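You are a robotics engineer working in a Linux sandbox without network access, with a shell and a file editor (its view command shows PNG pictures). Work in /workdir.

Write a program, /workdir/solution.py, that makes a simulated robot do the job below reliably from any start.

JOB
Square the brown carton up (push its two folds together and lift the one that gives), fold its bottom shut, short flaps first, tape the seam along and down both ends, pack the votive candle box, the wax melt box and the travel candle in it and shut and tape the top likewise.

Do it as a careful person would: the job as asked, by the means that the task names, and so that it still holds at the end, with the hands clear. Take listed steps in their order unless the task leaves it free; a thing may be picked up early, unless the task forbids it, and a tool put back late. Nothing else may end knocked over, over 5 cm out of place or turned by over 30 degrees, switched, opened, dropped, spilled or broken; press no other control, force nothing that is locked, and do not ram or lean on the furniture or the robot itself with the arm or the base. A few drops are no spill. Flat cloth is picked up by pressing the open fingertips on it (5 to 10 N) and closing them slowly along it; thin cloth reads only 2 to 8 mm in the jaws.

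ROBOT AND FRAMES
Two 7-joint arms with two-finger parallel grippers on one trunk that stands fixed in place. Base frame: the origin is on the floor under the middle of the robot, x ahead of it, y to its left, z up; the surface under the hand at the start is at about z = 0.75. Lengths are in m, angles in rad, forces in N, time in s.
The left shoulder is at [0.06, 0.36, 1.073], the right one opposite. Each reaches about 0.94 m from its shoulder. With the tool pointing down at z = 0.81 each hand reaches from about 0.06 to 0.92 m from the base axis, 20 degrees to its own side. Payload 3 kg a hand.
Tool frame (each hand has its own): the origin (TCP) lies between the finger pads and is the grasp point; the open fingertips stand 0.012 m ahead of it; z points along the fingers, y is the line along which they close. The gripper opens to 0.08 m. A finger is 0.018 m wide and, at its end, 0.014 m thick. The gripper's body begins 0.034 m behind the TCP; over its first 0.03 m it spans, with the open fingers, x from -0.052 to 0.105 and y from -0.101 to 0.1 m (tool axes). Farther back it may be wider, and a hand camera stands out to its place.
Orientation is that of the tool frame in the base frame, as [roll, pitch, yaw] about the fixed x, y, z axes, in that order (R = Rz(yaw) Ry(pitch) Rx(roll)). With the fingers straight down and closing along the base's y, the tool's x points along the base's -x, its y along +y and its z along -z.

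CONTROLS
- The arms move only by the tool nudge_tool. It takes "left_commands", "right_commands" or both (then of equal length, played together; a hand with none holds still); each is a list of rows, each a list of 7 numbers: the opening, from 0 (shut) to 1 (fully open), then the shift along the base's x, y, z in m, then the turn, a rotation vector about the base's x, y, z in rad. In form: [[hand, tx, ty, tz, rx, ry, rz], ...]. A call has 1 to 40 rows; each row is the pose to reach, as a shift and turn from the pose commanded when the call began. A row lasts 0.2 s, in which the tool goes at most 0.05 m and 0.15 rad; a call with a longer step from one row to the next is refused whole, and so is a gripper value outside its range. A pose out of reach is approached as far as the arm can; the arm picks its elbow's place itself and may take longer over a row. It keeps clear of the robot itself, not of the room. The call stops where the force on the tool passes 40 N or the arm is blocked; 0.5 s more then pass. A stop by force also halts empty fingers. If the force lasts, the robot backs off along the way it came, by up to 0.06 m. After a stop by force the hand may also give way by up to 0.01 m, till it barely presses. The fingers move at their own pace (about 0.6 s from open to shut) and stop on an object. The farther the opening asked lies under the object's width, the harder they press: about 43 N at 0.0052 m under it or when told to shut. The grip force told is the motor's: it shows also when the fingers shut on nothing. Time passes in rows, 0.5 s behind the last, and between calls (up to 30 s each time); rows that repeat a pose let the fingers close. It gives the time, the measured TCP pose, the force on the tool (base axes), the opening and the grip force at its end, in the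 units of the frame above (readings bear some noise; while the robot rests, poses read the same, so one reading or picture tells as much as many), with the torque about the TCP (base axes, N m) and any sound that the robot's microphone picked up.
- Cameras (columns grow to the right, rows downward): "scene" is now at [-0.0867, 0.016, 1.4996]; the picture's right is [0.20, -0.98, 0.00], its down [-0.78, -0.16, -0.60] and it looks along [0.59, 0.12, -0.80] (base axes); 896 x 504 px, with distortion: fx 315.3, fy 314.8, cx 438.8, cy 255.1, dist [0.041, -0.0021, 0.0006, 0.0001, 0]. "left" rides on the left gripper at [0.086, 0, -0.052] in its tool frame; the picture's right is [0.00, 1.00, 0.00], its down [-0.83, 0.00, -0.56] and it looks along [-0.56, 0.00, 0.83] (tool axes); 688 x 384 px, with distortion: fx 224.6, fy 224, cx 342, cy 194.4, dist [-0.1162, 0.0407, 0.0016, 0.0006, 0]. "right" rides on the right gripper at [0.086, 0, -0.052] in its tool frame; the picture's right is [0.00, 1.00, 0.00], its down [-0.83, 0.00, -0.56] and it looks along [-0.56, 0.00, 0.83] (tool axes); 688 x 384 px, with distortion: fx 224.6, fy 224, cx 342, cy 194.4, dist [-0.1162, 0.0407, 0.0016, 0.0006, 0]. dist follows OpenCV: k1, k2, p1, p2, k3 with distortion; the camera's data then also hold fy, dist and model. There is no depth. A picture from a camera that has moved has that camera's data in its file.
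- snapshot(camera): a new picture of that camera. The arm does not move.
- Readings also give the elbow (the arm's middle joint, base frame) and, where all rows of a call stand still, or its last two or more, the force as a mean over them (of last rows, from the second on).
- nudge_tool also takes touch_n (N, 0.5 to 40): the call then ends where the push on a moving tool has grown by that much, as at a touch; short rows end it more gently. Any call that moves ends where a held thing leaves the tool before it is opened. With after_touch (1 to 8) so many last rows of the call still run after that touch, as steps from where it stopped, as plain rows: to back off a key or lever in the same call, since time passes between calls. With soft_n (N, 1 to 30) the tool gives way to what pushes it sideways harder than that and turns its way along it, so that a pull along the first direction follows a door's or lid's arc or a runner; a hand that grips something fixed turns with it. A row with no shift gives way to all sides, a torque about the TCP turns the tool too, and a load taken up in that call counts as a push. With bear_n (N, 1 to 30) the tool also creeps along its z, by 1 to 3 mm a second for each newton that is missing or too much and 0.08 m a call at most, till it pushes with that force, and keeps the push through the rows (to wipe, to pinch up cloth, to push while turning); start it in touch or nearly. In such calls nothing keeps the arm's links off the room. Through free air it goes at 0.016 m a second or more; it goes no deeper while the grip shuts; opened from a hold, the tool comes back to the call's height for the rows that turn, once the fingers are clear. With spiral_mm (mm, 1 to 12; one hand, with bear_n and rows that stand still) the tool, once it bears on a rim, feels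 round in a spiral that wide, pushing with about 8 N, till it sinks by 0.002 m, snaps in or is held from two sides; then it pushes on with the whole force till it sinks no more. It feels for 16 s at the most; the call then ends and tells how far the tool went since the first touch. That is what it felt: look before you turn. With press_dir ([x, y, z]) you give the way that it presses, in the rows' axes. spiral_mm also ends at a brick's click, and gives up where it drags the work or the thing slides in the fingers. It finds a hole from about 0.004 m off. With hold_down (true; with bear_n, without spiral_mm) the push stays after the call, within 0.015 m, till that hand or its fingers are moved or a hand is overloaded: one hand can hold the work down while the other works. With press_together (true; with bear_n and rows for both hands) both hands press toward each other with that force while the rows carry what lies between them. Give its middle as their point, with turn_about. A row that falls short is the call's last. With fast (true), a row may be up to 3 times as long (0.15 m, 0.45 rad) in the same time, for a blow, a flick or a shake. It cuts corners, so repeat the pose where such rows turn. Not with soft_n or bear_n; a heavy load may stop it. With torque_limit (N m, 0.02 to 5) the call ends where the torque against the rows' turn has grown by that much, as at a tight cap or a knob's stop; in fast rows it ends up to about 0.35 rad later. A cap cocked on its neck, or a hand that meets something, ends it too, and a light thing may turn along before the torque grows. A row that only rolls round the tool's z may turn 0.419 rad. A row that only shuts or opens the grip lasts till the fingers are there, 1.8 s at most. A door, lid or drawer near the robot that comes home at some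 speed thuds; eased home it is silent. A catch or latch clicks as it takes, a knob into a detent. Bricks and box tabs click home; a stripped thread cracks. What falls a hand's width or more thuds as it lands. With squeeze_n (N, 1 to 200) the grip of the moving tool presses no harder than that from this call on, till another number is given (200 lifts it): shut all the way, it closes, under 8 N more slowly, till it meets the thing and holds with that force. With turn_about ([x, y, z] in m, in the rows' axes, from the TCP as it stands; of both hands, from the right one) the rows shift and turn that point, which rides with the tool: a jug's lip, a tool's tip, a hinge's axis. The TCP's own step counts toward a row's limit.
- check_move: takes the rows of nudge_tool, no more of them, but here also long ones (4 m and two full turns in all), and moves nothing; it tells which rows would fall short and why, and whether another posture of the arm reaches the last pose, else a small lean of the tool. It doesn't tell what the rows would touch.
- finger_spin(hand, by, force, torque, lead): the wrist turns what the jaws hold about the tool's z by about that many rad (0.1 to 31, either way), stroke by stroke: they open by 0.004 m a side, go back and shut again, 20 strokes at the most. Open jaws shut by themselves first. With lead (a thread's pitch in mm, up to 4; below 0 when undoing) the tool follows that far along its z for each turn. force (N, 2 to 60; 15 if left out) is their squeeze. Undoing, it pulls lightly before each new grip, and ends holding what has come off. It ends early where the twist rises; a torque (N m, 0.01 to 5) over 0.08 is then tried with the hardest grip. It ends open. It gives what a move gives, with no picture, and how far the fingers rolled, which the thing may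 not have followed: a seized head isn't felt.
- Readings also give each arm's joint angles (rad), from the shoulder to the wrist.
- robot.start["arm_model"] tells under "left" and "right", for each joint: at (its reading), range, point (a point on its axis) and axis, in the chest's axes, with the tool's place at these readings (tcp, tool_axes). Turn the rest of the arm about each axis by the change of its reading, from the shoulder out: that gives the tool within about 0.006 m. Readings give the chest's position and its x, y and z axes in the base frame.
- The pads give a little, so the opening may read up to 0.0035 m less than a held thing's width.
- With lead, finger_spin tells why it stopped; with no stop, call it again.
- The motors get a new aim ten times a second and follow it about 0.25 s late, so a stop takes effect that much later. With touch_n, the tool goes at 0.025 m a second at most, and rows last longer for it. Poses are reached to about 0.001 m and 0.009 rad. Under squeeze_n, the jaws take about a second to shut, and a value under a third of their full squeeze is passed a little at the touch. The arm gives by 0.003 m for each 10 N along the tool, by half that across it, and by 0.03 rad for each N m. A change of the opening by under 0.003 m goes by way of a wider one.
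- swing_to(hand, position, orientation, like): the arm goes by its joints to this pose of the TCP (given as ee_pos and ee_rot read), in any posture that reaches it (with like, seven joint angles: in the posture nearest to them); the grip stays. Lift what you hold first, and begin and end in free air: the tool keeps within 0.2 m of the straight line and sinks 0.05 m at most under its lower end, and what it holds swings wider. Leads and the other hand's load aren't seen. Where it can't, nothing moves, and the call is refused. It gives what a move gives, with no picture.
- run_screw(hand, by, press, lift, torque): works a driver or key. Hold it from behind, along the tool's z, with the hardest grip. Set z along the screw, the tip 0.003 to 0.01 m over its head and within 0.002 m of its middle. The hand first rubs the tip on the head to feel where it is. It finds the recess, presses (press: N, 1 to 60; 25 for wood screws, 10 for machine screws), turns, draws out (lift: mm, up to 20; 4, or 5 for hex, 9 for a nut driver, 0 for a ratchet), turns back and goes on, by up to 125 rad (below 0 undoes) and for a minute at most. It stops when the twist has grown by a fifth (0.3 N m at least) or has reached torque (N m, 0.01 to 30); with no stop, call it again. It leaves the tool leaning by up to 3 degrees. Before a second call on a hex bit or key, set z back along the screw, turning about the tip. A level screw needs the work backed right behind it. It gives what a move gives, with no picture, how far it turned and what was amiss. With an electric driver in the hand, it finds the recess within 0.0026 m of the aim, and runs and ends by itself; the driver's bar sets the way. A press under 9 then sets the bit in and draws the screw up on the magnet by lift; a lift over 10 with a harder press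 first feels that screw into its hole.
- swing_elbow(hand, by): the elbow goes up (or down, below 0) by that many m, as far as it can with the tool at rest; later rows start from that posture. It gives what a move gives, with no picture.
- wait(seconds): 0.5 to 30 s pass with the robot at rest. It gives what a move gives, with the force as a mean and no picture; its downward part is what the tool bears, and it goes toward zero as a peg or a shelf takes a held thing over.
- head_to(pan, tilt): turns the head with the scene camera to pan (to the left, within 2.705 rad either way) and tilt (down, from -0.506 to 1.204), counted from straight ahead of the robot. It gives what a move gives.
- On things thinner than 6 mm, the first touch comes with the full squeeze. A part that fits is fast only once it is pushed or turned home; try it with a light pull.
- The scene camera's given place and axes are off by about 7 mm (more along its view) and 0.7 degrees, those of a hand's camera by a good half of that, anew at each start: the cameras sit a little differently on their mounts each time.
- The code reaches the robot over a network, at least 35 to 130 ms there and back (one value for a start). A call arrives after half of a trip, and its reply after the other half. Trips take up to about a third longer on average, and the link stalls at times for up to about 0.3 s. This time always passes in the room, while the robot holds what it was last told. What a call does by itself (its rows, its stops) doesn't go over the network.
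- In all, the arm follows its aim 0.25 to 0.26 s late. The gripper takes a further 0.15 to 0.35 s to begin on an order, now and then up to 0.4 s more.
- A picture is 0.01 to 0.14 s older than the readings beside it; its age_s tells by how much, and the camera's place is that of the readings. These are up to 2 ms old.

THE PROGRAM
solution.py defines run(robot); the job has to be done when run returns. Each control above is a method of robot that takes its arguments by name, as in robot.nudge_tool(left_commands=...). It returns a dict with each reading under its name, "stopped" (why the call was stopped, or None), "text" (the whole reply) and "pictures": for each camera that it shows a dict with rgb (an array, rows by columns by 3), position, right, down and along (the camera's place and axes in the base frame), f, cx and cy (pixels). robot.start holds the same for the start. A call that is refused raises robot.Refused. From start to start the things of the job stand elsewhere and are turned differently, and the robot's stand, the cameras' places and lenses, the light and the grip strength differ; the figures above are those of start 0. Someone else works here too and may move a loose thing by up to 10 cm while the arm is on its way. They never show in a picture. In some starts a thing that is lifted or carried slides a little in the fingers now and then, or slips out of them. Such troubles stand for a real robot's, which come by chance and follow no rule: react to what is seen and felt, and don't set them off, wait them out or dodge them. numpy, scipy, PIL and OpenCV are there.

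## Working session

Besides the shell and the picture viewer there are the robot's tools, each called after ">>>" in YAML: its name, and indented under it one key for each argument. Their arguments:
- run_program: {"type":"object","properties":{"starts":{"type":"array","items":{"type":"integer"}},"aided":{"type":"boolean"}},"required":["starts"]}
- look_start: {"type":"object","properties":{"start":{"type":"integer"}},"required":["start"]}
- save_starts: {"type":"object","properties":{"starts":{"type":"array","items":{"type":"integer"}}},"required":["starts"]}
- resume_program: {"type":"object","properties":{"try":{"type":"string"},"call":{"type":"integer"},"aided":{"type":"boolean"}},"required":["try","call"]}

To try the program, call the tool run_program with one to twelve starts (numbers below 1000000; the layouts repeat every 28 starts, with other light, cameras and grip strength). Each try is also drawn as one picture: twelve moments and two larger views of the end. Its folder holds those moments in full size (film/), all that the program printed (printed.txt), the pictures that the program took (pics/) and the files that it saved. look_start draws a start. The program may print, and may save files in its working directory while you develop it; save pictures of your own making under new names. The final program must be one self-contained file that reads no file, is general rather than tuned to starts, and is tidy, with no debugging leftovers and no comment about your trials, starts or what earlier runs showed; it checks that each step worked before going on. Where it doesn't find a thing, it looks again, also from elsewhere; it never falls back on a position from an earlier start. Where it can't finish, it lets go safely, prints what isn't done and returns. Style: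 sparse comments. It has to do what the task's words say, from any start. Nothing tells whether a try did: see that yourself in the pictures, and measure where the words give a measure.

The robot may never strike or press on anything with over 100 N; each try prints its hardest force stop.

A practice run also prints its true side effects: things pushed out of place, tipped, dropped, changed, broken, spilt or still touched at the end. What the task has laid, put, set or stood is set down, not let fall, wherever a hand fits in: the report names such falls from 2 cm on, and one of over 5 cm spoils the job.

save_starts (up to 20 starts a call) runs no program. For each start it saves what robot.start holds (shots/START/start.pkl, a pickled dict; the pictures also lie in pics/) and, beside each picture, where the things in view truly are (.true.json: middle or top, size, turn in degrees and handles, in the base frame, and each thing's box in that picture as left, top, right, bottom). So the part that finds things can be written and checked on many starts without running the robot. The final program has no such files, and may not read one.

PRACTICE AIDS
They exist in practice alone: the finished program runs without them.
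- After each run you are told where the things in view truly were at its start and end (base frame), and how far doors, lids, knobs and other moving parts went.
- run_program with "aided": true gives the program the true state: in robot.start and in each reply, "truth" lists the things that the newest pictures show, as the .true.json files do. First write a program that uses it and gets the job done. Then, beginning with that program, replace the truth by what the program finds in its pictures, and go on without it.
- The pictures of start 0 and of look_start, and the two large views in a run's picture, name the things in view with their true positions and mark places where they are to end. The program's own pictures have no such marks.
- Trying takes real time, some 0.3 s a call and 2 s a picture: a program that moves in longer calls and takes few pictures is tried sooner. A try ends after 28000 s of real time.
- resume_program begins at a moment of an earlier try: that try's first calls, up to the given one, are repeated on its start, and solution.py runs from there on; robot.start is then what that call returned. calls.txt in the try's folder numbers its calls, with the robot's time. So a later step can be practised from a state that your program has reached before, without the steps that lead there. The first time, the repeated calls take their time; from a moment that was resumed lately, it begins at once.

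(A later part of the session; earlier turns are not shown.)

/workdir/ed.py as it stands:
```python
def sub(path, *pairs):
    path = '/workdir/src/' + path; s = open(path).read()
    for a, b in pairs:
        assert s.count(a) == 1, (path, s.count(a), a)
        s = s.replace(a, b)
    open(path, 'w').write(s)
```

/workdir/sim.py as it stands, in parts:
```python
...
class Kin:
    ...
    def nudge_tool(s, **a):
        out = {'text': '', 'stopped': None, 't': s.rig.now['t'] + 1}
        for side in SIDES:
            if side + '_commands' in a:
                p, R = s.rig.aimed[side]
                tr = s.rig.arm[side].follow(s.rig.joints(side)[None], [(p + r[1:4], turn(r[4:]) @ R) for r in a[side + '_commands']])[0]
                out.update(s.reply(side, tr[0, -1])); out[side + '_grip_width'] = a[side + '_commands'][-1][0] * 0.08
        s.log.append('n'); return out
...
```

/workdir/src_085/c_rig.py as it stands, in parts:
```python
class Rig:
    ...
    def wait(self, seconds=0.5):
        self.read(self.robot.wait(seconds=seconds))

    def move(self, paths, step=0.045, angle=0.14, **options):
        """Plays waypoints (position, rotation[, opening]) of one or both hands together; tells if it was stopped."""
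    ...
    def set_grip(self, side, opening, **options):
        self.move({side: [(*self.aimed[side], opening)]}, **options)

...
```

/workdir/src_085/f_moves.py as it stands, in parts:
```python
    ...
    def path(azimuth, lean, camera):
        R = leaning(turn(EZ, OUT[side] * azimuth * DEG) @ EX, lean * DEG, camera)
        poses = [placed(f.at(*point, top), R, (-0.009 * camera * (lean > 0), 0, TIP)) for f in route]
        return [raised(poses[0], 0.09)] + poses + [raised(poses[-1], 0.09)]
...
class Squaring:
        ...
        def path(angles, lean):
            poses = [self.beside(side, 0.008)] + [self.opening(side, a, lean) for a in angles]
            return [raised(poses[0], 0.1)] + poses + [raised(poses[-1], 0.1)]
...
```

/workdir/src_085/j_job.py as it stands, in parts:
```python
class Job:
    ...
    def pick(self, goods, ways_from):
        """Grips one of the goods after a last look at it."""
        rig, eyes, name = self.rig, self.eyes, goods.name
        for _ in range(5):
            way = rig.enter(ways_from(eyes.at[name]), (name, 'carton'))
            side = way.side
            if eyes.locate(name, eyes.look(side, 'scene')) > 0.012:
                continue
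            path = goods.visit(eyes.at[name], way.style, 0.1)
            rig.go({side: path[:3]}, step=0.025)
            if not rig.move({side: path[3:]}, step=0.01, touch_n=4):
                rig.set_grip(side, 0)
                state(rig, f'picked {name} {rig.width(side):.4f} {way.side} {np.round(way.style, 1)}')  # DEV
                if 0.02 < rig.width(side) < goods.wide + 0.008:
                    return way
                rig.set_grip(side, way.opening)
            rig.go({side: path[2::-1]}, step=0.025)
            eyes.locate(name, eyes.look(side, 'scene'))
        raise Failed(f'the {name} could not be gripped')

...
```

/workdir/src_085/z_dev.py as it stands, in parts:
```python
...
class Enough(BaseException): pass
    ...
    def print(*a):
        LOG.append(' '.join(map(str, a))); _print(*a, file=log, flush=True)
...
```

View /workdir/v/a.png

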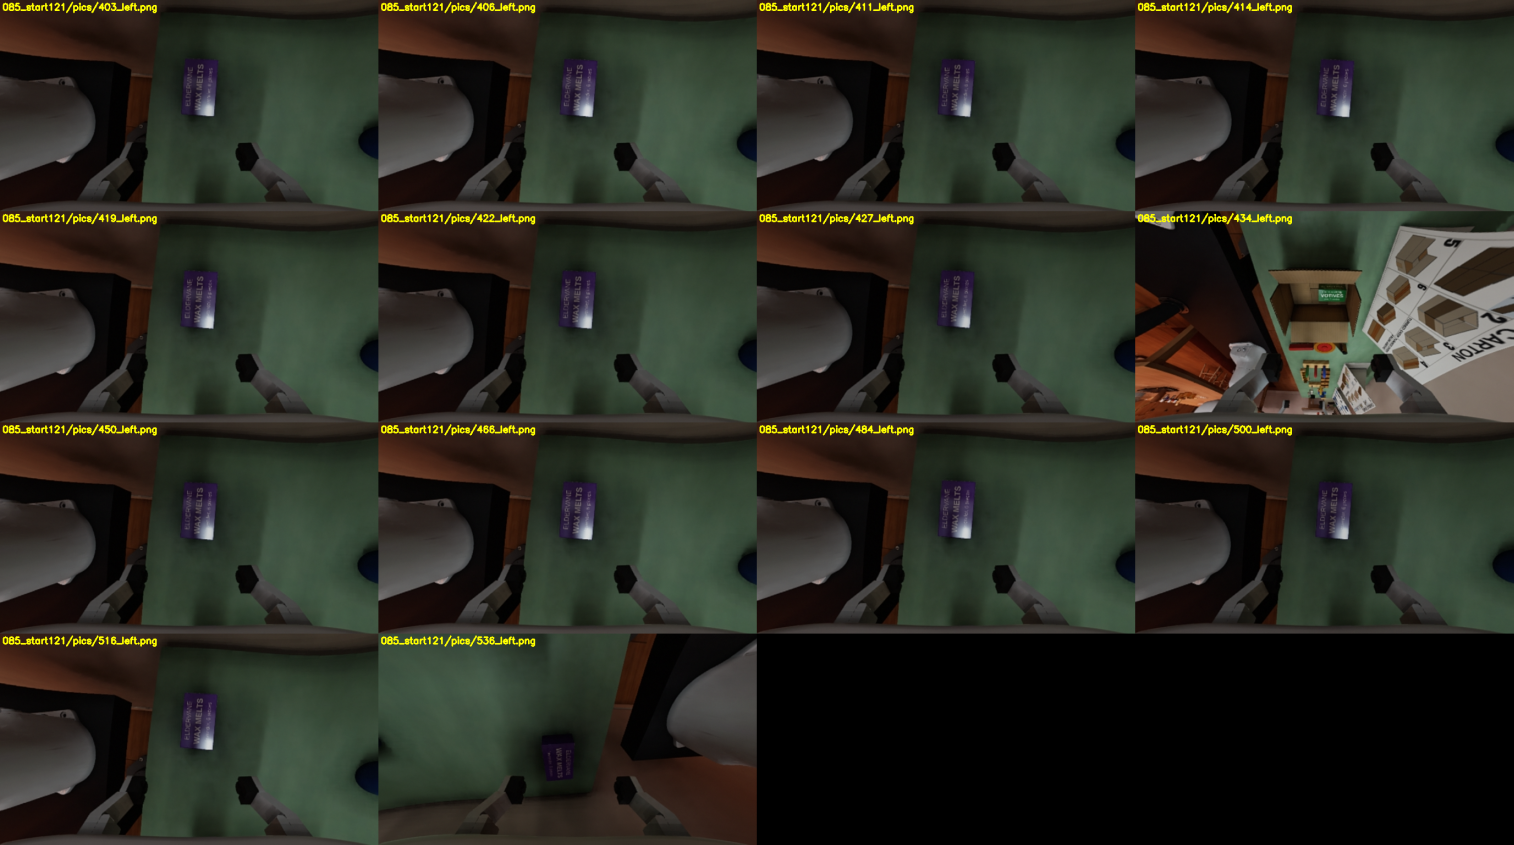

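```bash
cd /workdir && grep -n "def blocks_of" -A22 src/*.py | cut -d- -f3- ; grep -n "def from_window" -A8 src/*.py | cut -d- -f3-; sed -n '/^class Carrying/,/^class \|^def /p' src/f_moves.py; sed -n '/^def find_table/,/^def find_l/p' src/e_things.py
```

```text
src/e_things.py:179:def blocks_of(name, frame, overturned=False):
    if name in GOODS:
        long, wide, tall = GOODS[name][1]
        return [Block(frame, both(long / 2), both(wide / 2), (0, tall))]
    if name == 'tape gun':
        parts = (-0.127, 0.023, -0.012, 0.03, 0.045), (0.011, 0.119, -0.027, 0.081, 0.056), (0.013, 0.181, -0.045, 0, 0.058)
        return [Block(frame, part[:2], vec(*part[2:4]) * (-1 if overturned else 1), (0, part[4])) for part in parts]
    if name == 'leaflet':
        return [Block(frame, (0, 0.193), both(0.21), (0, 0.265), 0.364)]
    window = [Block(frame, (-1, 1), (-0.082, 1), (0.205, 0.27)), Block(frame, (-1, 0.4), (-0.04, 1), (0.27, 2))]
    return [Block(frame, (-1, 1), (-0.005, 1), (-1, 2)), Block(frame, (0.7, 2), (-3, 1), (-1, 2))] + window


def corners_of(block):
    low, high = block.middle - block.half, block.middle + block.half
    corners = box(*zip(low, high))
    corners[:, 0] -= np.sign(corners[:, 0] - block.middle[0]) * block.taper * corners[:, 2]
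    return block.frame.o + corners @ block.frame.R.T
src/f_moves.py:208:def from_window(table, point):
    """The shift that brings a hand at a point out from under the window's sill."""
    return -table.y * np.clip(0.205 + table.local(point)[1], 0, 0.12)


class Carrying:
    """Poses for one of the goods. A shallow grip lets it hang low in the carton, where the hand's body does not fit."""

    # The place along the carton, and the height of what is under it there.
class Carrying:
    """Poses for one of the goods. A shallow grip lets it hang low in the carton, where the hand's body does not fit."""

    # The place along the carton, and the height of what is under it there.
    PACKED = {'votive candle box': (0.04, 0.009), 'wax melt box': (0.04, 0.049), 'travel candle': (-0.042, 0.009)}
    DEEPEST = 0.053

    def __init__(self, name, table):
        self.name, self.table = name, table
        self.long, self.wide, self.tall = GOODS[name][1]

    def grip(self, f, flip=0.0, lean=0.0, roll=0.0):
        depth = min(0.017 + 0.009 * abs(np.sin(lean * DEG)), self.tall - 0.008)
        return placed(f.at(0, 0, self.tall - depth), f.R @ turn(EZ, flip) @ turn(EY, lean * DEG) @ turn(EX, roll * DEG) @ DOWN)

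    def visit(self, f, style, height):
        """From a height down to the grip; near the window the hand comes in under the sill."""
        take, away = self.grip(f, *style), from_window(self.table, f.o)
        return [(take[0] + away + EZ * height, take[1]), (take[0] + away + EZ * 0.05, take[1]), raised(take, 0.04), take]

    def styles(self, f, leans):
        flips = sorted(np.arange(8) * np.pi / 4 if self.long == self.wide else (0, np.pi), key=lambda flip: abs(wrap(f.yaw + flip)))
        rolls = (0, 7, -7) if self.long != self.wide and self.table.local(f.o)[1] > -0.16 else (0,)
        return [(side, opening, (flip, lean, roll)) for lean in leans for roll in rolls for opening in (1.0, (self.wide + 0.011) / 0.08)
                for side in SIDES[::1 if f.o[1] > 0 else -1] if OUT[side] * f.o[1] > -0.3 for flip in flips]

    def setting(self, f, style, height):
        return self.visit(f, style[:2], height)

    def packing(self, carton):
        """The hand's body goes across the carton, between the short flaps, with its camera toward the middle."""
        x, floor = self.PACKED[self.name]
        low = self.grip(Frame(*carton.at(x)[:2], carton.yaw + np.pi * (x < 0)))
        return [raised(low, 0.2), raised(low, max(floor, TABLE + self.DEEPEST + TIP - low[0][2]))]

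    def ways(self, start, height, leans, onward, carton):
        styles = self.styles(start, leans)
        paths = {style: self.visit(start, style, 0.1) + self.visit(start, style, height)[2::-1] + onward(style)
                 for style in {s[2] for s in styles}}
        shun = (carton_block(carton),)
        clear = {style for style, path in paths.items() if clearance(hand_balls(path[:-1]), shun) > 0}
        return [Way(side, paths[style], opening, style, (), shun) for side, opening, style in styles if style in clear]

    def moving_ways(self, start, end, height, carton):
        return self.ways(start, height, (0, -15, 20, 32, 44), lambda style: self.setting(end, style, height), carton)

    def packing_ways(self, start, f):
        return self.ways(start, 0.2, (0,), lambda style: self.packing(f), Sight('upright', f, SPREAD))


def gun_grip(f, tilt=0.0, held=(0, 0)):
def find_table(views):
    """The table's front left corner, with x along its depth."""
    cells = grid(Frame(0, 0, 0), (0.1, 1.4), (-0.9, 1.0), 0.005)
    seen = np.array([view.shows('table', cells) for view in views])
    green = ((seen > 0).sum(0) > 0.4 * np.abs(seen).sum(0)).reshape(-1, len(np.unique(cells[:, 0])))
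    green = cells[ndimage.binary_opening(green, iterations=3).ravel()]
    if len(green) < 3000:
        raise Failed('the table is not in view')

    def sharpness(yaw):
        depth = green @ turn(EZ, yaw)[:, 0]
        return np.maximum(0, 0.03 - np.abs(depth - np.percentile(depth, 0.1))).sum()

    yaw = max(np.arange(-65, 65, 0.5) * DEG, key=sharpness)
    local = green @ turn(EZ, yaw)
    return Frame(*(turn(EZ, yaw) @ vec(np.percentile(local[:, 0], 0.3) - 0.002, np.percentile(local[:, 1], 99.9) + 0.005, 0))[:2], yaw)


def find_leaflets(views, table):
```

```bash
cd /workdir && cat src/c_rig.py
```

```text
class Rig:
    """Both arms: keeps the commanded poses, picks postures and keeps clear of the room."""

    def __init__(self, robot):
        self.robot, self.now = robot, dict(robot.start)
        chest = np.array(self.now['chest position'], float)
        self.arm = {s: Arm(s, self.now['arm_model'][s], chest) for s in SIDES}
        self.aimed = {s: self.pose(s) for s in SIDES}
        self.grip = {s: min(1.0, self.width(s) / 0.08) for s in SIDES}
        self.load, self.planned = dict.fromkeys(SIDES, ()), dict.fromkeys(SIDES, ())
        self.room, self.heard, self.entered, self.balked = {'head': HEAD}, '', {}, []

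    def pose(self, side):
        return np.array(self.now[side + '_ee_pos']), Rotation.from_euler('xyz', self.now[side + '_ee_rot']).as_matrix()

    def force(self, side):
        return np.array(self.now[side + '_contact_force'])

    def torque(self, side):
        return np.array(self.now[side + '_torque'])

    def width(self, side):
        return self.now[side + '_grip_width']

    def holds(self, side):
        return self.grip[side] < 0.05 and self.width(side) > 0.012 and 'left the tool' not in str(self.now['stopped'])

    def joints(self, side):
        return np.array(self.now[side + '_joint angles'])

    def shifted(self, side, by):
        return self.aimed[side][0] + by, self.aimed[side][1]

    def read(self, reply):
        self.now.update(reply)
        self.heard += ' '.join(line for line in reply['text'].split('\n') if line.startswith('heard'))

    def wait(self, seconds=0.5):
        self.read(self.robot.wait(seconds=seconds))

    def move(self, paths, step=0.045, angle=0.14, **options):
        """Plays waypoints (position, rotation[, opening]) of one or both hands together; tells if it was stopped."""
        last, grip, rows = dict(self.aimed), dict(self.grip), {s: [] for s in paths}
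        for k in range(max(map(len, paths.values()))):
            goal = {s: path[min(k, len(path) - 1)] for s, path in paths.items()}
            n = max(steps(last[s], goal[s], step, angle) for s in paths)
            for s in paths:
                grip[s] = goal[s][2] if len(goal[s]) > 2 else grip[s]
                rows[s] += [(*between(last[s], goal[s], (i + 1) / n), grip[s]) for i in range(n)]
                last[s] = goal[s][:2]
        self.spare_walls(rows)
        audit(self, rows)  # DEV
        most = 40
        most = FINE[0] or most  # DEV
        for first in range(0, len(next(iter(rows.values()))), most):
            part = {s: rows[s][first:first + most] for s in paths}
            commands = {s + '_commands': [[float(g), *map(float, p - self.aimed[s][0]), *map(float, rotvec(R @ self.aimed[s][1].T))]
                                          for p, R, g in part[s]] for s in paths}
            self.read(self.robot.nudge_tool(**commands, **options))
            stopped = bool(self.now['stopped']) or 'out of reach' in self.now['text']
            for s in paths:
                self.aimed[s], self.grip[s] = part[s][-1][:2], part[s][-1][2]
                stopped |= steps(self.pose(s), self.aimed[s], 0.025, 0.15) > 1
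            trace(self, paths, stopped, options)  # DEV
            if stopped:
                self.aimed.update({s: self.pose(s) for s in paths})
                return True
        return False

    def go(self, paths, step=0.045, angle=0.14, **options):
        if self.move(paths, step, angle, **options):
            if 'left the tool' not in str(self.now['stopped']):
                self.balked += [self.entered[side] for side in paths if side in self.entered]
            raise Failed(self.now['stopped'] or 'a hand fell short of its place')

    def spare_walls(self, paths):
        """The arms pick their elbows' places themselves; one that leans on something, or would meet a wall, is raised."""
        for side in [side for side in paths if f'{side} forearm leant' in self.now['text'] or self.wall_gap(side, paths[side]) < -0.005]:
            print('  ELBOW', round(self.now['t']), side, round(self.wall_gap(side, paths[side]), 3), self.joints(side).round(2))  # DEV
            with suppress(self.robot.Refused):
                self.read(self.robot.swing_elbow(hand=side, by=0.05))
            print('   then', round(self.wall_gap(side, paths[side]), 3), self.joints(side).round(2))  # DEV

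    def wall_gap(self, side, poses):
        at, radius = self.arm[side].body(self.arm[side].follow(self.joints(side)[None], poses)[0][0])
        return min([1.0] + [(block.distance(at) - radius)[:, :len(LINKS)].min() for block in self.room.get('walls', [])])

    def set_grip(self, side, opening, **options):
        self.move({side: [(*self.aimed[side], opening)]}, **options)

    def bear(self, ways, force, most, give=GIVE, rest=0.0):
        """Moves hands on, each its way, till they press with a force; tells how far each went."""
        gone = dict.fromkeys(ways, 0.0)
        for _ in range(14):
            missing = {s: force + (self.force(s) - rest) @ way for s, way in ways.items()}
            if max(missing.values()) < 0.2 * force:
                return gone
            if max(gone.values()) >= most:
                break
            by = {s: np.clip(missing[s] * give * (1.5 if missing[s] > 0.8 * force else 1), 0, 0.004) for s in ways}
            self.go({s: [self.shifted(s, ways[s] * by[s])] for s in ways})
            gone = {s: gone[s] + by[s] for s in ways}
        raise Failed('a hand met nothing to press on')

    def blocks(self, ignore):
        return [block for name, blocks in self.room.items() if name not in ignore for block in blocks]

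    def standing(self, side):
        return Way(side, [self.aimed[side]], self.grip[side], None, self.load[side])

    def body(self, way, q):
        return self.arm[way.side].body(q, [finger_balls(way.opening), *way.load])

    def gaps(self, way, tracks, ignore=()):
        """The least clearance of the links and of the hand, for each track; only the hand may ignore things."""
        at, radius = self.body(way, tracks)
        gap, links, hand = np.full(at.shape[:-1], 1.0), len(LINKS), len(LINKS) + len(HAND)
        gap[..., :hand] = at[..., :hand, 2] - TABLE
        for name, blocks in self.room.items():
            part = np.s_[:, :, :links if name in ignore else None]
            for block in blocks:
                gap[part] = np.minimum(gap[part], block.distance(at[part]))
        gap = (gap - radius).min(1)
        return np.array([gap[:, :links].min(1), gap[:, links:].min(1)])

    def apart(self, way, tracks):
        """How near the arm comes to the other one, as that stands, on each track."""
        other = OTHER[way.side]
        at, radius = self.body(way, tracks)
        return (Cloud(*self.body(self.standing(other), self.joints(other))).distance(at) - radius).min((-2, -1))

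    def rate(self, way, q, ignore=(), slack=(0, 0)):
        """Rates start postures for a way: 1 is ample, under 0 impossible."""
        tracks, short = self.arm[way.side].follow(q, dense(way.poses))
        limit, agility = self.arm[way.side].ease(tracks)
        links, hand = self.gaps(way, tracks, ignore)
        marks = np.array([(limit - 0.02) / 0.3, (agility - 0.05) / 0.15, (links + slack[0]) / 0.04,
                          0.3 + (hand + slack[1]) / 0.015, 2 - short / 0.001, 1.5 - 0.45 * np.abs(tracks[..., 2]).max(1)])
        mark = np.minimum(marks, 1).min(0) + 0.03 * np.minimum(marks[:3], 3).sum(0) * (marks.min(0) > 0)
        spacing = np.ones(len(q))  # DEV
        for cloud in way.shun:
            spacing = (cloud.distance(self.body(way, tracks[:, ::-2])[0][..., :len(LINKS), :]) - LINKS[:, 4]).min((1, 2))
            mark *= np.clip(0.45 + spacing / 0.05, 0.15, 1)
        self.marks = np.vstack([marks, spacing * 100])  # DEV
        return mark, tracks

    def best(self, way, ignore=()):
        q = self.arm[way.side].postures(way.poses[0], self.joints(way.side))
        if not len(q):
            return np.array([-9.0]), None
        marks, tracks = self.rate(way, q, ignore)
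        order = np.argsort(-marks + 0.02 * abs(marks.max()) * np.abs(q - self.joints(way.side)).sum(1))
        self.marks = self.marks[:, order]  # DEV
        return marks[order], tracks[order]

    def choose(self, ways, ignore=('carton',), enough=0.8):
        """The first of the ways that is ample, else the best, with its mark."""
        best, blocks = (-9.0, ways[0] if ways else None), self.blocks(ignore)
        for way in ways:
            if not self.arm[way.side].spans(way.poses):
                continue
            if 0.4 + clearance(hand_balls(way.poses, finger_balls(way.opening), *way.load), blocks) / 0.015 > max(best[0], -0.5):
                balks = sum(steps(other.poses[0], way.poses[0], 0.05, angle) < 2
                            for other in self.balked if other.side == way.side for angle in (0.1, np.pi))
                mark = self.best(way, ignore)[0][0]
                mark = min(mark, mark * 0.75 ** balks)
                best = (mark, way) if mark > best[0] + 0.05 else best
            if best[0] > enough:
                break
        return best

    def enter(self, ways, ignore=('carton',), beside=False):
        """Chooses among the ways and brings the hand to its beginning. The other hand makes room, unless this one is to work beside it."""
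        self.spare_walls({side: [self.aimed[side]] for side in SIDES})
        if beside:
            ways = [way._replace(shun=way.shun + self.planned[OTHER[way.side]]) for way in ways]
        way = self.choose(ways, ignore)[1]
        if not way:
            raise Unreachable('there is no room for a hand')
        side, (marks, tracks) = way.side, self.best(way, ignore)
        self.entered[side] = way
        note_mark(self, side, marks)  # DEV
        if marks[0] < 0:
            raise Unreachable(f'the {side} hand cannot reach its place')
        tracks = tracks[marks >= 0.75 * marks[0]][:8]

        def arrives():
            return self.glide(way, ignore, marks[0], beside) or self.swing_over(way, tracks)

        if not ((beside or self.apart(way, tracks[0]) > 0.025) and arrives()):
            if beside or not (self.make_room(OTHER[side], Cloud(*self.body(way, tracks[0, ::3]))) and arrives()):
                self.balked.append(way)
                raise Unreachable(f'there is no clear way for the {side} arm')
        self.planned[side] = (Cloud(*self.body(way, self.arm[side].follow(self.joints(side)[None], dense(way.poses, 0.06, 0.3))[0])),)
        return way

    def enter_both(self, left, right):
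        way = self.choose(right)[1]
        return self.enter([other._replace(shun=other.shun or (hand_cloud(way.poses),)) for other in left]), self.enter([way], beside=True)

    def make_room(self, side, cloud):
        self.planned[OTHER[side]], self.room['move'] = (cloud,), [cloud]
        way = self.choose([self.standing(side)._replace(poses=[(vec(x, OUT[side] * y, z), leaning(OUT[side] * EY, 10 * DEG))])
                           for y, z in ((0.38, 1.12), (0.5, 1.15), (0.28, 1.2), (0.42, 1.3), (0.62, 1.2))
                           for x in (0.42, 0.3, 0.55, 0.15)], ())[1]
        del self.room['move']
        return self.enter([way], (), beside=True)

    def leeway(self, way, *postures):
        """By how much links and hand may come nearer to the room than usual, as they do at the ends of a way."""
        return np.maximum(0, 0.012 - self.gaps(way, np.array(postures)[None])[:, 0])

    def glide(self, way, ignore, wanted, beside):
        """Goes to the beginning of a way in straight lines, if that ends in a good posture."""
        side, here, goal, now = way.side, self.aimed[way.side], way.poses[0][:2], self.joints(way.side)
        top = max(here[0][2], goal[0][2])
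        for route in [[goal]] + [[raised(here, z - here[0][2]), raised(goal, z - goal[0][2]), goal] for z in top + vec(0, 0.08, 0.16)]:
            transit = way._replace(poses=[here] + route, load=self.load[side], shun=())
            track = self.arm[side].follow(now[None], dense(transit.poses))[0]
            slack, spacing = self.leeway(transit, now, track[0, -1]), self.apart(transit, track[0, :, None])
            if (self.rate(transit, now[None], slack=slack)[0][0] > 0 and (self.gaps(transit, track)[:, 0] + slack).min() > 0.008
                    and spacing.min() > min(0.02, spacing[0] - 0.003, max(0.0, spacing[-1] - 0.003))):
                mark, onward = self.rate(way, track[:, -1], ignore)
                if mark[0] > 0.85 * min(1, wanted) and (beside or self.apart(way, onward[0]) > 0.02):
                    self.go({side: [(*pose, way.opening) for pose in route]}, *(0.022, 0.08) * bool(self.load[side]))
                    return True
        return False

    def swing_over(self, way, tracks):
        """Goes to the beginning of a way by the joints, straight or through one posture between, from and to free air."""
        side, here, goal, now = way.side, self.aimed[way.side], way.poses[0][:2], self.joints(way.side)
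        transit, rng = way._replace(load=self.load[side], shun=()), np.random.default_rng(0)
        slack, (low, high) = self.leeway(transit, now, tracks[0, 0]), self.arm[side].limits.T

        def lifted(q, pose):
            for by in (0, 0.1, 0.2):
                mark, track = self.rate(transit._replace(poses=[pose, raised(pose, by)]), q[None], slack=slack)
                if not by or (mark[0] > 0 and self.apart(transit, track[0]) > -0.003):
                    yield by, track[0, -1]

        for detours, count in ((0, 8), (60, 3)):
            for first in tracks[:count, 0]:
                for (up, a), (down, b) in sorted(product(lifted(now, here), lifted(first, goal)), key=lambda pair: pair[0][0] + pair[1][0]):
                    vias = (a + b) / 2 + rng.normal(0, 1, (detours + 1, 7)) * np.linspace(0, 0.7, detours + 1)[:, None]
                    vias = np.clip(vias, low + 0.1, high - 0.1)
                    swings = np.concatenate([np.linspace(a, vias, 14), np.linspace(vias, b, 14)]).transpose(1, 0, 2)
                    upward = self.arm[side].forward(swings.reshape(-1, 7))[1][:, 2, 2].reshape(len(vias), -1).max(1)
                    links, hand = self.gaps(transit, swings)
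                    clear = np.flatnonzero((np.min([links + slack[0] + 0.005, hand, self.apart(transit, swings)], 0) > 0.015)
                                           & ((upward < 0.25) | (not self.load[side])))
                    if len(clear):
                        if up or way.opening != self.grip[side]:
                            self.go({side: [(*raised(here, up), way.opening)]})
                        if clear[0]:
                            self.swing(side, vias[clear[0]])
                        self.swing(side, b, raised(goal, down))
                        self.go({side: [goal]})
                        return True
        return False

    def swing(self, side, like, pose=None, halvings=3):
        """Swings to a posture; in parts, if the tool would stray from the straight line, and by rows where a short part is refused."""
        p, R = self.arm[side].forward(np.linspace(self.joints(side), like, 12))[:2]
        pose = pose or (p[-1], R[-1])
        if not halvings or (np.abs(p - np.linspace(p[0], p[-1], 12)).max() < 0.12 and p[:, 2].min() > min(p[0, 2], p[-1, 2]) - 0.03):
            try:
                self.read(self.robot.swing_to(hand=side, position=pose[0].tolist(), like=like.tolist(),
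                                              orientation=Rotation.from_matrix(pose[1]).as_euler('xyz').tolist()))
                self.aimed[side] = self.pose(side)
                note_swing(self, side, like)  # DEV
                if self.now['stopped']:
                    raise Failed('a swing was stopped')
                return
            except self.robot.Refused:
                print('  swing refused', halvings, __import__('sys').exc_info()[1], self.joints(side).round(2), like.round(2))  # DEV
                if not halvings:
                    return self.go({side: [*zip(p[3:-1:4], R[3:-1:4]), pose]})
        self.swing(side, (self.joints(side) + like) / 2, None, halvings - 1)
        self.swing(side, like, pose, halvings - 1)
```

```bash
cd /workdir && cat > solution.py <<'EOF'
import numpy as np
def run(robot):
    def show(r): print({k[5:]:np.round(r[k],4).tolist() for k in r if k.startswith('left_')}, r.get('stopped'))
    show(robot.wait(seconds=0.5))
    show(robot.nudge_tool(left_commands=[[1,0,0,0,0,0,0]]*2))
    robot.snapshot(camera='scene')
EOF
sed -n 360,372p runs/085_start121/calls.txt; ls runs/085_start121/pics | head -3; cat runs/085_start121/pics/403_left.json
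```

```text
360 587.5 s nudge_tool
361 589.9 s nudge_tool
362 591.8 s nudge_tool
363 591.9 s snapshot
364 591.9 s snapshot
365 594.4 s nudge_tool
366 594.5 s snapshot
367 594.5 s snapshot
368 596.4 s nudge_tool
369 598.8 s nudge_tool
370 600.7 s nudge_tool
371 600.8 s snapshot
372 600.9 s snapshot
000_left.json
000_left.png
000_right.json
{"position": [0.3445, 0.4302, 0.957], "right": [0.9885, 0.1113, -0.1021], "down": [0.1153, -0.9928, 0.0347], "along": [-0.0975, -0.0461, -0.9941], "f": 224.6, "cx": 342.0, "cy": 194.4, "fy": 224.0, "dist": [-0.1162, 0.0407, 0.0016, 0.0006, 0], "model": "radial", "age_s": 0.117}
```

```bash
cd /workdir && cat > solution.py <<'EOF'
import numpy as np
def run(robot):
    def show(r): print({k[5:]:np.round(r[k],4).tolist() for k in r if k.startswith('left_')}, r.get('stopped'))
    show(robot.start); print(robot.start.get('text','')[:300])
    show(robot.wait(seconds=0.5))
    robot.snapshot(camera='scene'); robot.snapshot(camera='left')
    show(robot.nudge_tool(left_commands=[[1,0,0,-0.002,0,0,0]]*3))
EOF
```

```text
(no output)
```

>>> resume_program:
  try: "085_start121"
  call: 369

```text
start 121: the program ran to its end; ended at 601 s after 4 calls; force stops 0; side effects: none; picture: runs/086_start121/film.png
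truly, at the start (base frame, m): votive candle box middle [0.43, 0.395, 0.77], turned 58.0 degrees; brown carton inside top [0.398, 0.16, 0.823], turned -90.0 degrees; wax melt box middle [0.338, 0.453, 0.764], turned 93.0 degrees; travel candle middle [0.626, 0.402, 0.77], turned 110.0 degrees; brown carton back wall middle [0.44, 0.02, 0.761], turned to 178.0 degrees (shut 90.0, open 0.0); brown carton back bottom flap middle [0.356, 0.02, 0.761], turned to 0.0 degrees (shut 90.0, open 0.0); brown carton back top flap middle [0.524, 0.02, 0.761], turned to 0.0 degrees (shut 90.0, open 0.0); brown carton front bottom flap middle [0.356, 0.16, 0.752], turned to 0.0 degrees (shut 90.0, open 0.0); brown carton left wall middle [0.44, 0.19, 0.758], turned to 2.0 degrees (shut 90.0, open 0.0); brown carton left bottom flap middle [0.36, 0.19, 0.758], turned to 0.0 degrees (shut 90.0, open 0.0); brown carton front top flap middle [0.524, 0.16, 0.752], turned to 0.0 degrees (shut 90.0, open 0.0); brown carton left top flap middle [0.52, 0.19, 0.758], turned to 0.0 degrees (shut 90.0, open 0.0); red tape gun middle [0.459, -0.213, 0.779], turned 5.0 degrees; carton leaflet middle [0.769, 0.09, 0.883], turned -90.0 degrees
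truly, at the end (base frame, m): brown carton middle [0.459, 0.17, 0.8], turned 1.0 degrees; votive candle box middle [0.508, 0.098, 0.777], turned 1.0 degrees; wax melt box middle [0.338, 0.453, 0.764], turned 93.0 degrees; travel candle middle [0.626, 0.402, 0.77], turned 110.0 degrees; brown carton front top flap middle [0.459, 0.197, 0.871], turned to -49.5 degrees (shut 90.0, open 0.0); advent candle middle [0.395, -0.465, 0.808], turned 90.0 degrees; advent candle middle [0.45, -0.465, 0.808], turned 90.0 degrees; brown carton front bottom flap middle [0.46, 0.134, 0.752], turned to 90.0 degrees (shut 90.0, open 0.0); advent candle middle [0.505, -0.465, 0.808], turned 90.0 degrees; brown carton left wall middle [0.362, 0.096, 0.8], turned to 87.3 degrees (shut 90.0, open 0.0); candle block middle [0.45, -0.465, 0.765], turned -90.0 degrees; brown carton left top flap middle [0.362, 0.096, 0.88], turned to 0.0 degrees (shut 90.0, open 0.0); red tape gun middle [0.461, -0.214, 0.779], turned 5.0 degrees; brown carton right bottom flap middle [0.53, 0.098, 0.755], turned to 89.7 degrees (shut 90.0, open 0.0); brown carton back bottom flap middle [0.468, 0.062, 0.752], turned to 90.0 degrees (shut 90.0, open 0.0); brown carton right wall middle [0.566, 0.101, 0.8], turned to 87.3 degrees (shut 90.0, open 0.0)
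truly, parts that move: brown carton back wall turns from 90 (shut) to 0 (open) degrees: 178 at the start, 45 to 178 on the way, 92.7 at the end; brown carton back bottom flap turns from 90 (shut) to 0 (open) degrees: 0 at the start, -1.7 to 90.4 on the way, 90 at the end; brown carton back top flap turns from 90 (shut) to 0 (open) degrees: 0 at the start, -92.7 to 2 on the way, -48.7 at the end; brown carton front bottom flap turns from 90 (shut) to 0 (open) degrees: 0 at the start, -1.5 to 90.3 on the way, 90 at the end; brown carton left wall turns from 90 (shut) to 0 (open) degrees: 2 at the start, 2 to 135 on the way, 87.3 at the end; brown carton left bottom flap turns from 90 (shut) to 0 (open) degrees: 0 at the start, 0 to 106.5 on the way, 89.7 at the end; brown carton front top flap turns from 90 (shut) to 0 (open) degrees: 0 at the start, -94 to 2.5 on the way, -49.5 at the end; brown carton left top flap turns from 90 (shut) to 0 (open) degrees: 0 at the start, 0 to 0 on the way, 0 at the end
{'ee_pos': [0.3434, 0.4485, 0.7707], 'ee_rot': [-3.016, -0.555, 1.625], 'contact_force': [0.5, -0.2, 1.0], 'torque': [-0.02, -0.12, -0.02], 'grip_width': 0.0795, 'grip_force': 0.0, 'joint angles': [-0.007, 0.227, -0.148, 2.796, -1.234, 0.564, -0.433], 'elbow': [0.2105, 0.3723, 1.3645]} stopped in row 4 (left hand): the force on the tool changed by as much as was asked; the commanded pose now lies on the row's line, as far along as the tool got
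t: 598.8
left_ee_pos: [0.3434, 0.4485, 0.7707]
left_ee_rot: [-3.016, -0.555, 1.625]
left_contact_force: [0.5, -0.2, 1.0]
left_torque: [-0.02, -0.12, -0.02]
left_grip_width: 0.0795
left_grip_force: 0.0
left_joint angles: [-0.007, 0.227, -0.148, 2.796, -1.234, 0.564, -0.433]
left_elbow: [0.2105, 0.372
{'ee_pos': [0.3434, 0.4485, 0.7708], 'ee_rot': [-3.014, -0.555, 1.625], 'contact_force': [-0.9, -0.8, 1.2], 'mean force': [-0.27, -0.39, 0.56], 'torque': [0.0, -0.06, -0.01], 'grip_width': 0.0795, 'grip_force': 0.0, 'joint angles': [-0.009, 0.227, -0.148, 2.796, -1.232, 0.564, -0.436], 'elbow': [0.2116, 0.3759, 1.3604]} None
{'ee_pos': [0.3434, 0.4484, 0.7703], 'ee_rot': [-3.021, -0.557, 1.63], 'contact_force': [-1.2, 0.8, 5.4], 'mean force': [-1.57, 0.62, 5.15], 'torque': [0.06, -0.24, 0.03], 'grip_width': 0.0794, 'grip_force': 0.1, 'joint angles': [-0.007, 0.229, -0.15, 2.796, -1.243, 0.562, -0.421], 'elbow': [0.2123, 0.3745, 1.3634]} None
```

```bash
cd /workdir && python - <<'EOF'
from ed import sub
sub('j_job.py', ("""            if not rig.move({side: path[3:]}, step=0.01, touch_n=4):
                rig.set_grip(side, 0)""", """            rig.move({side: path[3:]}, step=0.01, touch_n=4)
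            if rig.aimed[side][0][2] < path[3][0][2] + 0.006:
                rig.set_grip(side, 0)"""))
EOF
grep -n -B3 -A3 "wait" runs/085_start122/calls.txt | grep -A3 "swing_to" | grep -B1 wait; cat src/z_dev.py | head -120
```

```text
155-155 274.1 s snapshot
156:156 275.4 s wait
--
259-259 389.3 s swing_to
260:260 390.4 s wait
--
538-538 845.1 s snapshot
539:539 846.4 s wait


np.set_printoptions(precision=4, suppress=True, linewidth=170, legacy='1.25')
import json, pickle
FINE = [0]
def trace(rig, paths, stopped, options):
    if FINE[0]:
        fr = __import__('sys')._getframe(1)
        while fr.f_code.co_name in ('move', 'go', 'set_grip', 'swing'): fr = fr.f_back
        state(rig, f'  {fr.f_code.co_name}:{fr.f_lineno} r{rig.heard.count("rip")} w{rig.width("right") * 1000:.1f} ' + ' '.join(s[0] + str((1000 * JOB[0].eyes.carton.local(rig.pose(s)[0])).round().astype(int)) for s in paths))
    extra = [l[:150] for l in rig.now['text'].split('\n') if l and l.split(':')[0].split('_')[0] not in ('t', 'left', 'right', 'chest position', 'chest axes', 'head pan, tilt', 'stops so far') and 'so far' not in l and 'joints allow' not in l and not l.startswith('stopped') and 'rip' not in l.replace('grip', '')]
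    if extra: print('  TEXT', round(rig.now['t']), extra)
    if stopped and not ('touch_n' in options and 'changed' in str(rig.now['stopped'])):
        print('  STOP', round(rig.now['t'], 1), str(rig.now['stopped'])[:110], [(s, rig.pose(s)[0] - rig.aimed[s][0]) for s in paths])
def note_mark(rig, side, marks):
    if marks[0] < 0.4: print(f'  LOW {rig.now["t"]:.0f} {side} {marks[0]:.2f}', rig.marks[:, 0].round(1) if marks[0] > -9 else '')
def note_swing(rig, side, like):
    d = np.abs(rig.joints(side) - like).max()
    if d > 0.2 or rig.now['stopped']: print('  SWING', side, d.round(2), rig.now['stopped'] or '')
    trace(rig, {}, False, {})
def T(rig): return {t['name']: t for t in rig.now.get('truth', [])}
def state(rig, tag=''):
    o = []
    for n, t in T(rig).items():
        if 'flap' in n: w = n.split(); o.append(f"{w[3][0].upper()}{w[2][0] if w[2] != 'back' else 'k'}{t['now']:.0f}")
        elif 'wall' in n and ('left' in n or 'right' in n): o.append(f"sq{t['now']:.0f}")
    F = lambda v: ','.join(f'{x:.0f}' for x in v + 0.0).replace('-0', '0')
    o = [x for x in o if not (x[0] in 'TB' and abs(float(x[2:])) < 3)]
    if sum(x[0] == 'B' and abs(float(x[2:]) - 90) < 2 for x in o) >= 3: o = [x for x in o if not (x[0] == 'B' and abs(float(x[2:]) - 90) < 2)] + ['B=']
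    print(round(rig.now['t']), tag, 'L', F(rig.force('left')), 'R', F(rig.force('right')), ' '.join(sorted(set(o))))
def audit(rig, rows):
    tr = {}; W = {s: rig.standing(s) for s in SIDES}
    for s in SIDES:
        if s not in rows: tr[s] = rig.joints(s)[None]; continue
        W[s] = W[s]._replace(opening=rows[s][-1][2])
        t, short = rig.arm[s].follow(rig.joints(s)[None], [r[:2] for r in rows[s]]); tr[s] = t[0]
        lim, ag = rig.arm[s].ease(t); who = __import__('sys')._getframe(2); names = [who.f_locals.get('name'), who.f_back.f_locals.get('name'), who.f_back.f_back.f_locals.get('name')]
        bad = [f'{n} {g:.3f}' for n in rig.room if n not in ['carton', 'tape gun'] + names for g in [rig.gaps(W[s], t, [k for k in rig.room if k != n]).min()] if g < -0.002]
        if lim[0] < 0.05 or ag[0] < 0.05 or bad: print(f'  AUDIT {rig.now["t"]:.0f} {s} limit {lim[0]:.2f} agility {ag[0]:.2f}', bad)
    (a, ra), (b, rb) = (rig.body(W[s], tr[s]) for s in SIDES)
    D = np.linalg.norm(a[..., :, None, :] - b[..., None, :, :], axis=-1) - ra[:, None] - rb
    if D.min() < -0.001: print(f'  AUDIT {rig.now["t"]:.0f} apart {D.min():.3f}', np.unravel_index(D.argmin(), D.shape)[1:])
VERBOSE = False
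def note_site(f, cost, worst, chosen, rig):
    if VERBOSE: print(f'    {f} cost {cost:.2f} worst {worst:.2f} n {len(chosen)}', chosen[-1].side if chosen and chosen[-1] else '')
def explain(rig, ways, ignore):
    o = []
    for w in ways:
        b = hand_balls(w.poses, finger_balls(w.opening), *w.load)
        g = min((clearance(b, bl), n) for n, bl in rig.room.items() if n not in ignore)
        if g[0] < -0.003: o.append(f'{g[1][:4]}{g[0] * 1000:.0f}'); continue
        m, tr = rig.best(w, ignore)
        if m[0] <= -9: o.append('--'); continue
        k = rig.marks[:6, 0].argmin(); c = 'LAKHSN'[k]
        if k == 0: L = rig.arm[w.side].limits; c = 'q' + str(1 + np.minimum(tr[0] - L[:, 0], L[:, 1] - tr[0]).min(0).argmin())
        o.append(f'{max(m[0], -0.9):.1f}{c}')
    return ' '.join(o)
SEEN = {}
def note_snap(rig, reply):
    if SEEN.get('t') != rig.now['t']: SEEN.clear(); SEEN['t'] = rig.now['t']
    SEEN.update({t['name']: t for t in reply.get('truth', [])})
def _err(a, b, period): return f'{1000 * (a.o - b.o)[0]:.0f},{1000 * (a.o - b.o)[1]:.0f},{wrap(a.yaw - b.yaw, period) / DEG:.1f}'
FITS = []
def note_fit(name, fit, mark=None): FITS.append(f'{name[:4]} n{fit.count} a{fit.agree:.2f} f{fit.found:.2f}' + (f' m{mark:.2f}' if mark else ''))
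def _fits():
    s = '; '.join(FITS[-3:]); FITS.clear(); return s
def note_thing(rig, name, f):
    t = SEEN.get('red tape gun' if name == 'tape gun' else name) if SEEN.get('t') == rig.now['t'] else None; e = ''
    if t: e = _err(f, Frame(*t['handles'][0][:2], t['yaw'] * DEG).moved(0.066) if name == 'tape gun' else Frame(*t['centre'][:2], t['yaw'] * DEG), np.pi if name != 'travel candle' else 1e-6)
    if FITS or e: print(f'{rig.now["t"]:.0f} SEE {name[:4]} {f} err {e} [{_fits()}]')
def note_box(rig, stance, f, values):
    W = [SEEN.get('brown carton' + k) for k in ('', ' back wall', ' left wall', ' right wall')]; e = ''
    if stance == 'flat':
        if W[1] and W[2]:
            C, B = np.array(W[1]['pivot'])[:2], np.array(W[2]['pivot'])[:2]; d = unit(C - B)
            e = _err(f, Frame(*(C - d * 0.17 + B + d * 0.03) / 2, np.arctan2(d[1], d[0]) + np.pi / 2), 2 * np.pi)
    else:
        P = [(np.array(a['centre']), np.array(b['centre'])) for a, b in (W[:2], W[2:]) if a and b]
        if P:
            d = max((b - a for a, b in P), key=lambda d: np.hypot(*d[:2]) * (1 + 9 * (np.linalg.norm(d) > 0.17)))
            e = _err(f, Frame(*((P[0][0] + P[0][1]) / 2)[:2], np.arctan2(d[1], d[0])), np.pi / 2)
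    rig.now['truth'] = [t for t in SEEN.values() if isinstance(t, dict)]
    print(f'{rig.now["t"]:.0f} SEE {stance} {f} err {e} v', *np.round(np.array(values)[:5] / DEG).astype(int), f'[{_fits()}]', flaps(rig))
def note_room(eyes):
    print('table', eyes.table, 'leaflets', eyes.leaflets, 'clutter', [(*corners_of(b)[:, :2].min(0).round(2), *corners_of(b)[:, :2].max(0).round(2)) for b in eyes.rig.room['clutter']])
    print('mounts', *[(c.mount * 1000).round().astype(int) for c in eyes.cameras.values()])
def note_end(job):
    import traceback; print('  RETRY', round(job.rig.now['t']), *[f'{f.name}:{f.lineno}' for f in traceback.extract_tb(__import__('sys').exc_info()[2])][1:], _fits())
    job.eyes.look()
def flaps(rig):
    o = []
    for n, t in T(rig).items():
        if 'flap' in n: w = n.split(); o.append(f"{w[3][0].upper()}{w[2][0] if w[2] != 'back' else 'k'}{t['now']:.0f}")
        elif 'wall' in n and ('left' in n or 'right' in n): o.append(f"sq{t['now']:.0f}")
    o = [x for x in o if not (x[0] in 'TB' and abs(float(x[2:])) < 3)]
    if sum(x[0] == 'B' and abs(float(x[2:]) - 90) < 2 for x in o) >= 3: o = [x for x in o if not (x[0] == 'B' and abs(float(x[2:]) - 90) < 2)] + ['B=']
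    return ' '.join(sorted(set(o)))
def state(rig, tag=''):
    F = lambda v: ','.join(f'{x:.0f}' for x in v + 0.0).replace('-0', '0')
    print(round(rig.now['t']), tag, 'L', F(rig.force('left')), 'R', F(rig.force('right')), flaps(rig))
class Counted:
    def __init__(s, robot, n=0): s._r, s.n = robot, n
    def __getattr__(s, k):
        v = getattr(s._r, k)
        if k in ('start', 'Refused'): return v
        def call(**a):
            s.n += 1
            return v(**a)
        return call
def _freeze(o, memo):
    if type(o).__name__ in ('Job', 'Rig', 'Eyes', 'Planner', 'Arm', 'Frame', 'Block', 'Camera', 'Folding', 'Cloud'):
        if id(o) not in memo:
            memo[id(o)] = r = {'__class': type(o).__name__}
            r.update({k: _freeze(v, memo) for k, v in vars(o).items() if k not in ('robot', 'models', 'views', 'pictures')})
        return memo[id(o)]
    if isinstance(o, Counter): return o
    if isinstance(o, Way): return {'__way': _freeze(tuple(o), memo)}
    if isinstance(o, Sight): return {'__sight': _freeze(tuple(o), memo)}
    if isinstance(o, dict): return {k: _freeze(v, memo) for k, v in o.items() if k != 'pictures'}
    if isinstance(o, (list, tuple)): return (list if isinstance(o, list) else tuple)(_freeze(v, memo) for v in o)
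```

View /workdir/runs/085_start122/film.png

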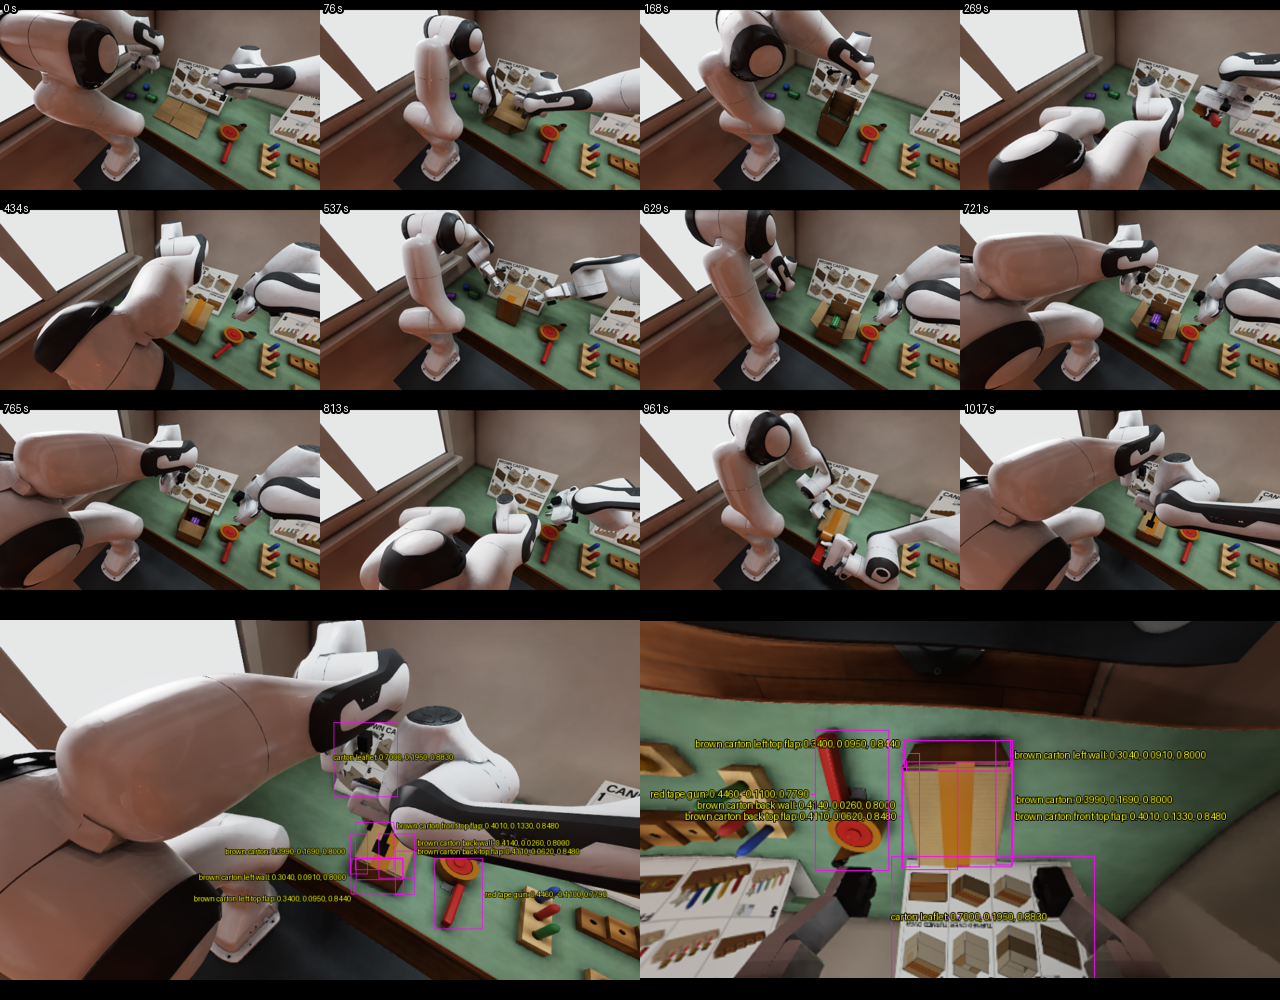

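```bash
cd /workdir && sed -n 252,285p runs/085_start122/calls.txt | awk '{printf "%s:%s:%s ", $1,$2,substr($4,1,5)}'; cat > solution.py <<'EOF'
import numpy as np, pickle
def run(robot):
    print(robot.start.get('stopped')); print(robot.start.get('text','')[:1100])
    robot.snapshot(camera='scene'); robot.snapshot(camera='left'); robot.snapshot(camera='right')
EOF
cp solution.py exp/peek.py
```

```text
252:378.3:nudge 253:379.5:nudge 254:380.9:nudge 255:382.0:nudge 256:383.6:nudge 257:385.3:nudge 258:386.5:nudge 259:389.3:swing 260:390.4:wait 261:392.0:nudge 262:393.9:nudge 263:396.4:swing 264:399.5:swing 265:403.0:swing 266:403.8:nudge 267:404.1:snaps 268:412.4:nudge 269:413.2:nudge 270:414.0:nudge 271:414.8:nudge 272:415.7:nudge 273:416.5:nudge 274:418.1:nudge 275:424.4:nudge 276:424.5:snaps 277:424.7:snaps 278:426.4:wait 279:428.6:nudge 280:430.4:nudge 281:433.5:nudge 282:433.6:snaps 283:433.8:snaps 284:434.0:snaps 285:437.6:nudge 
```

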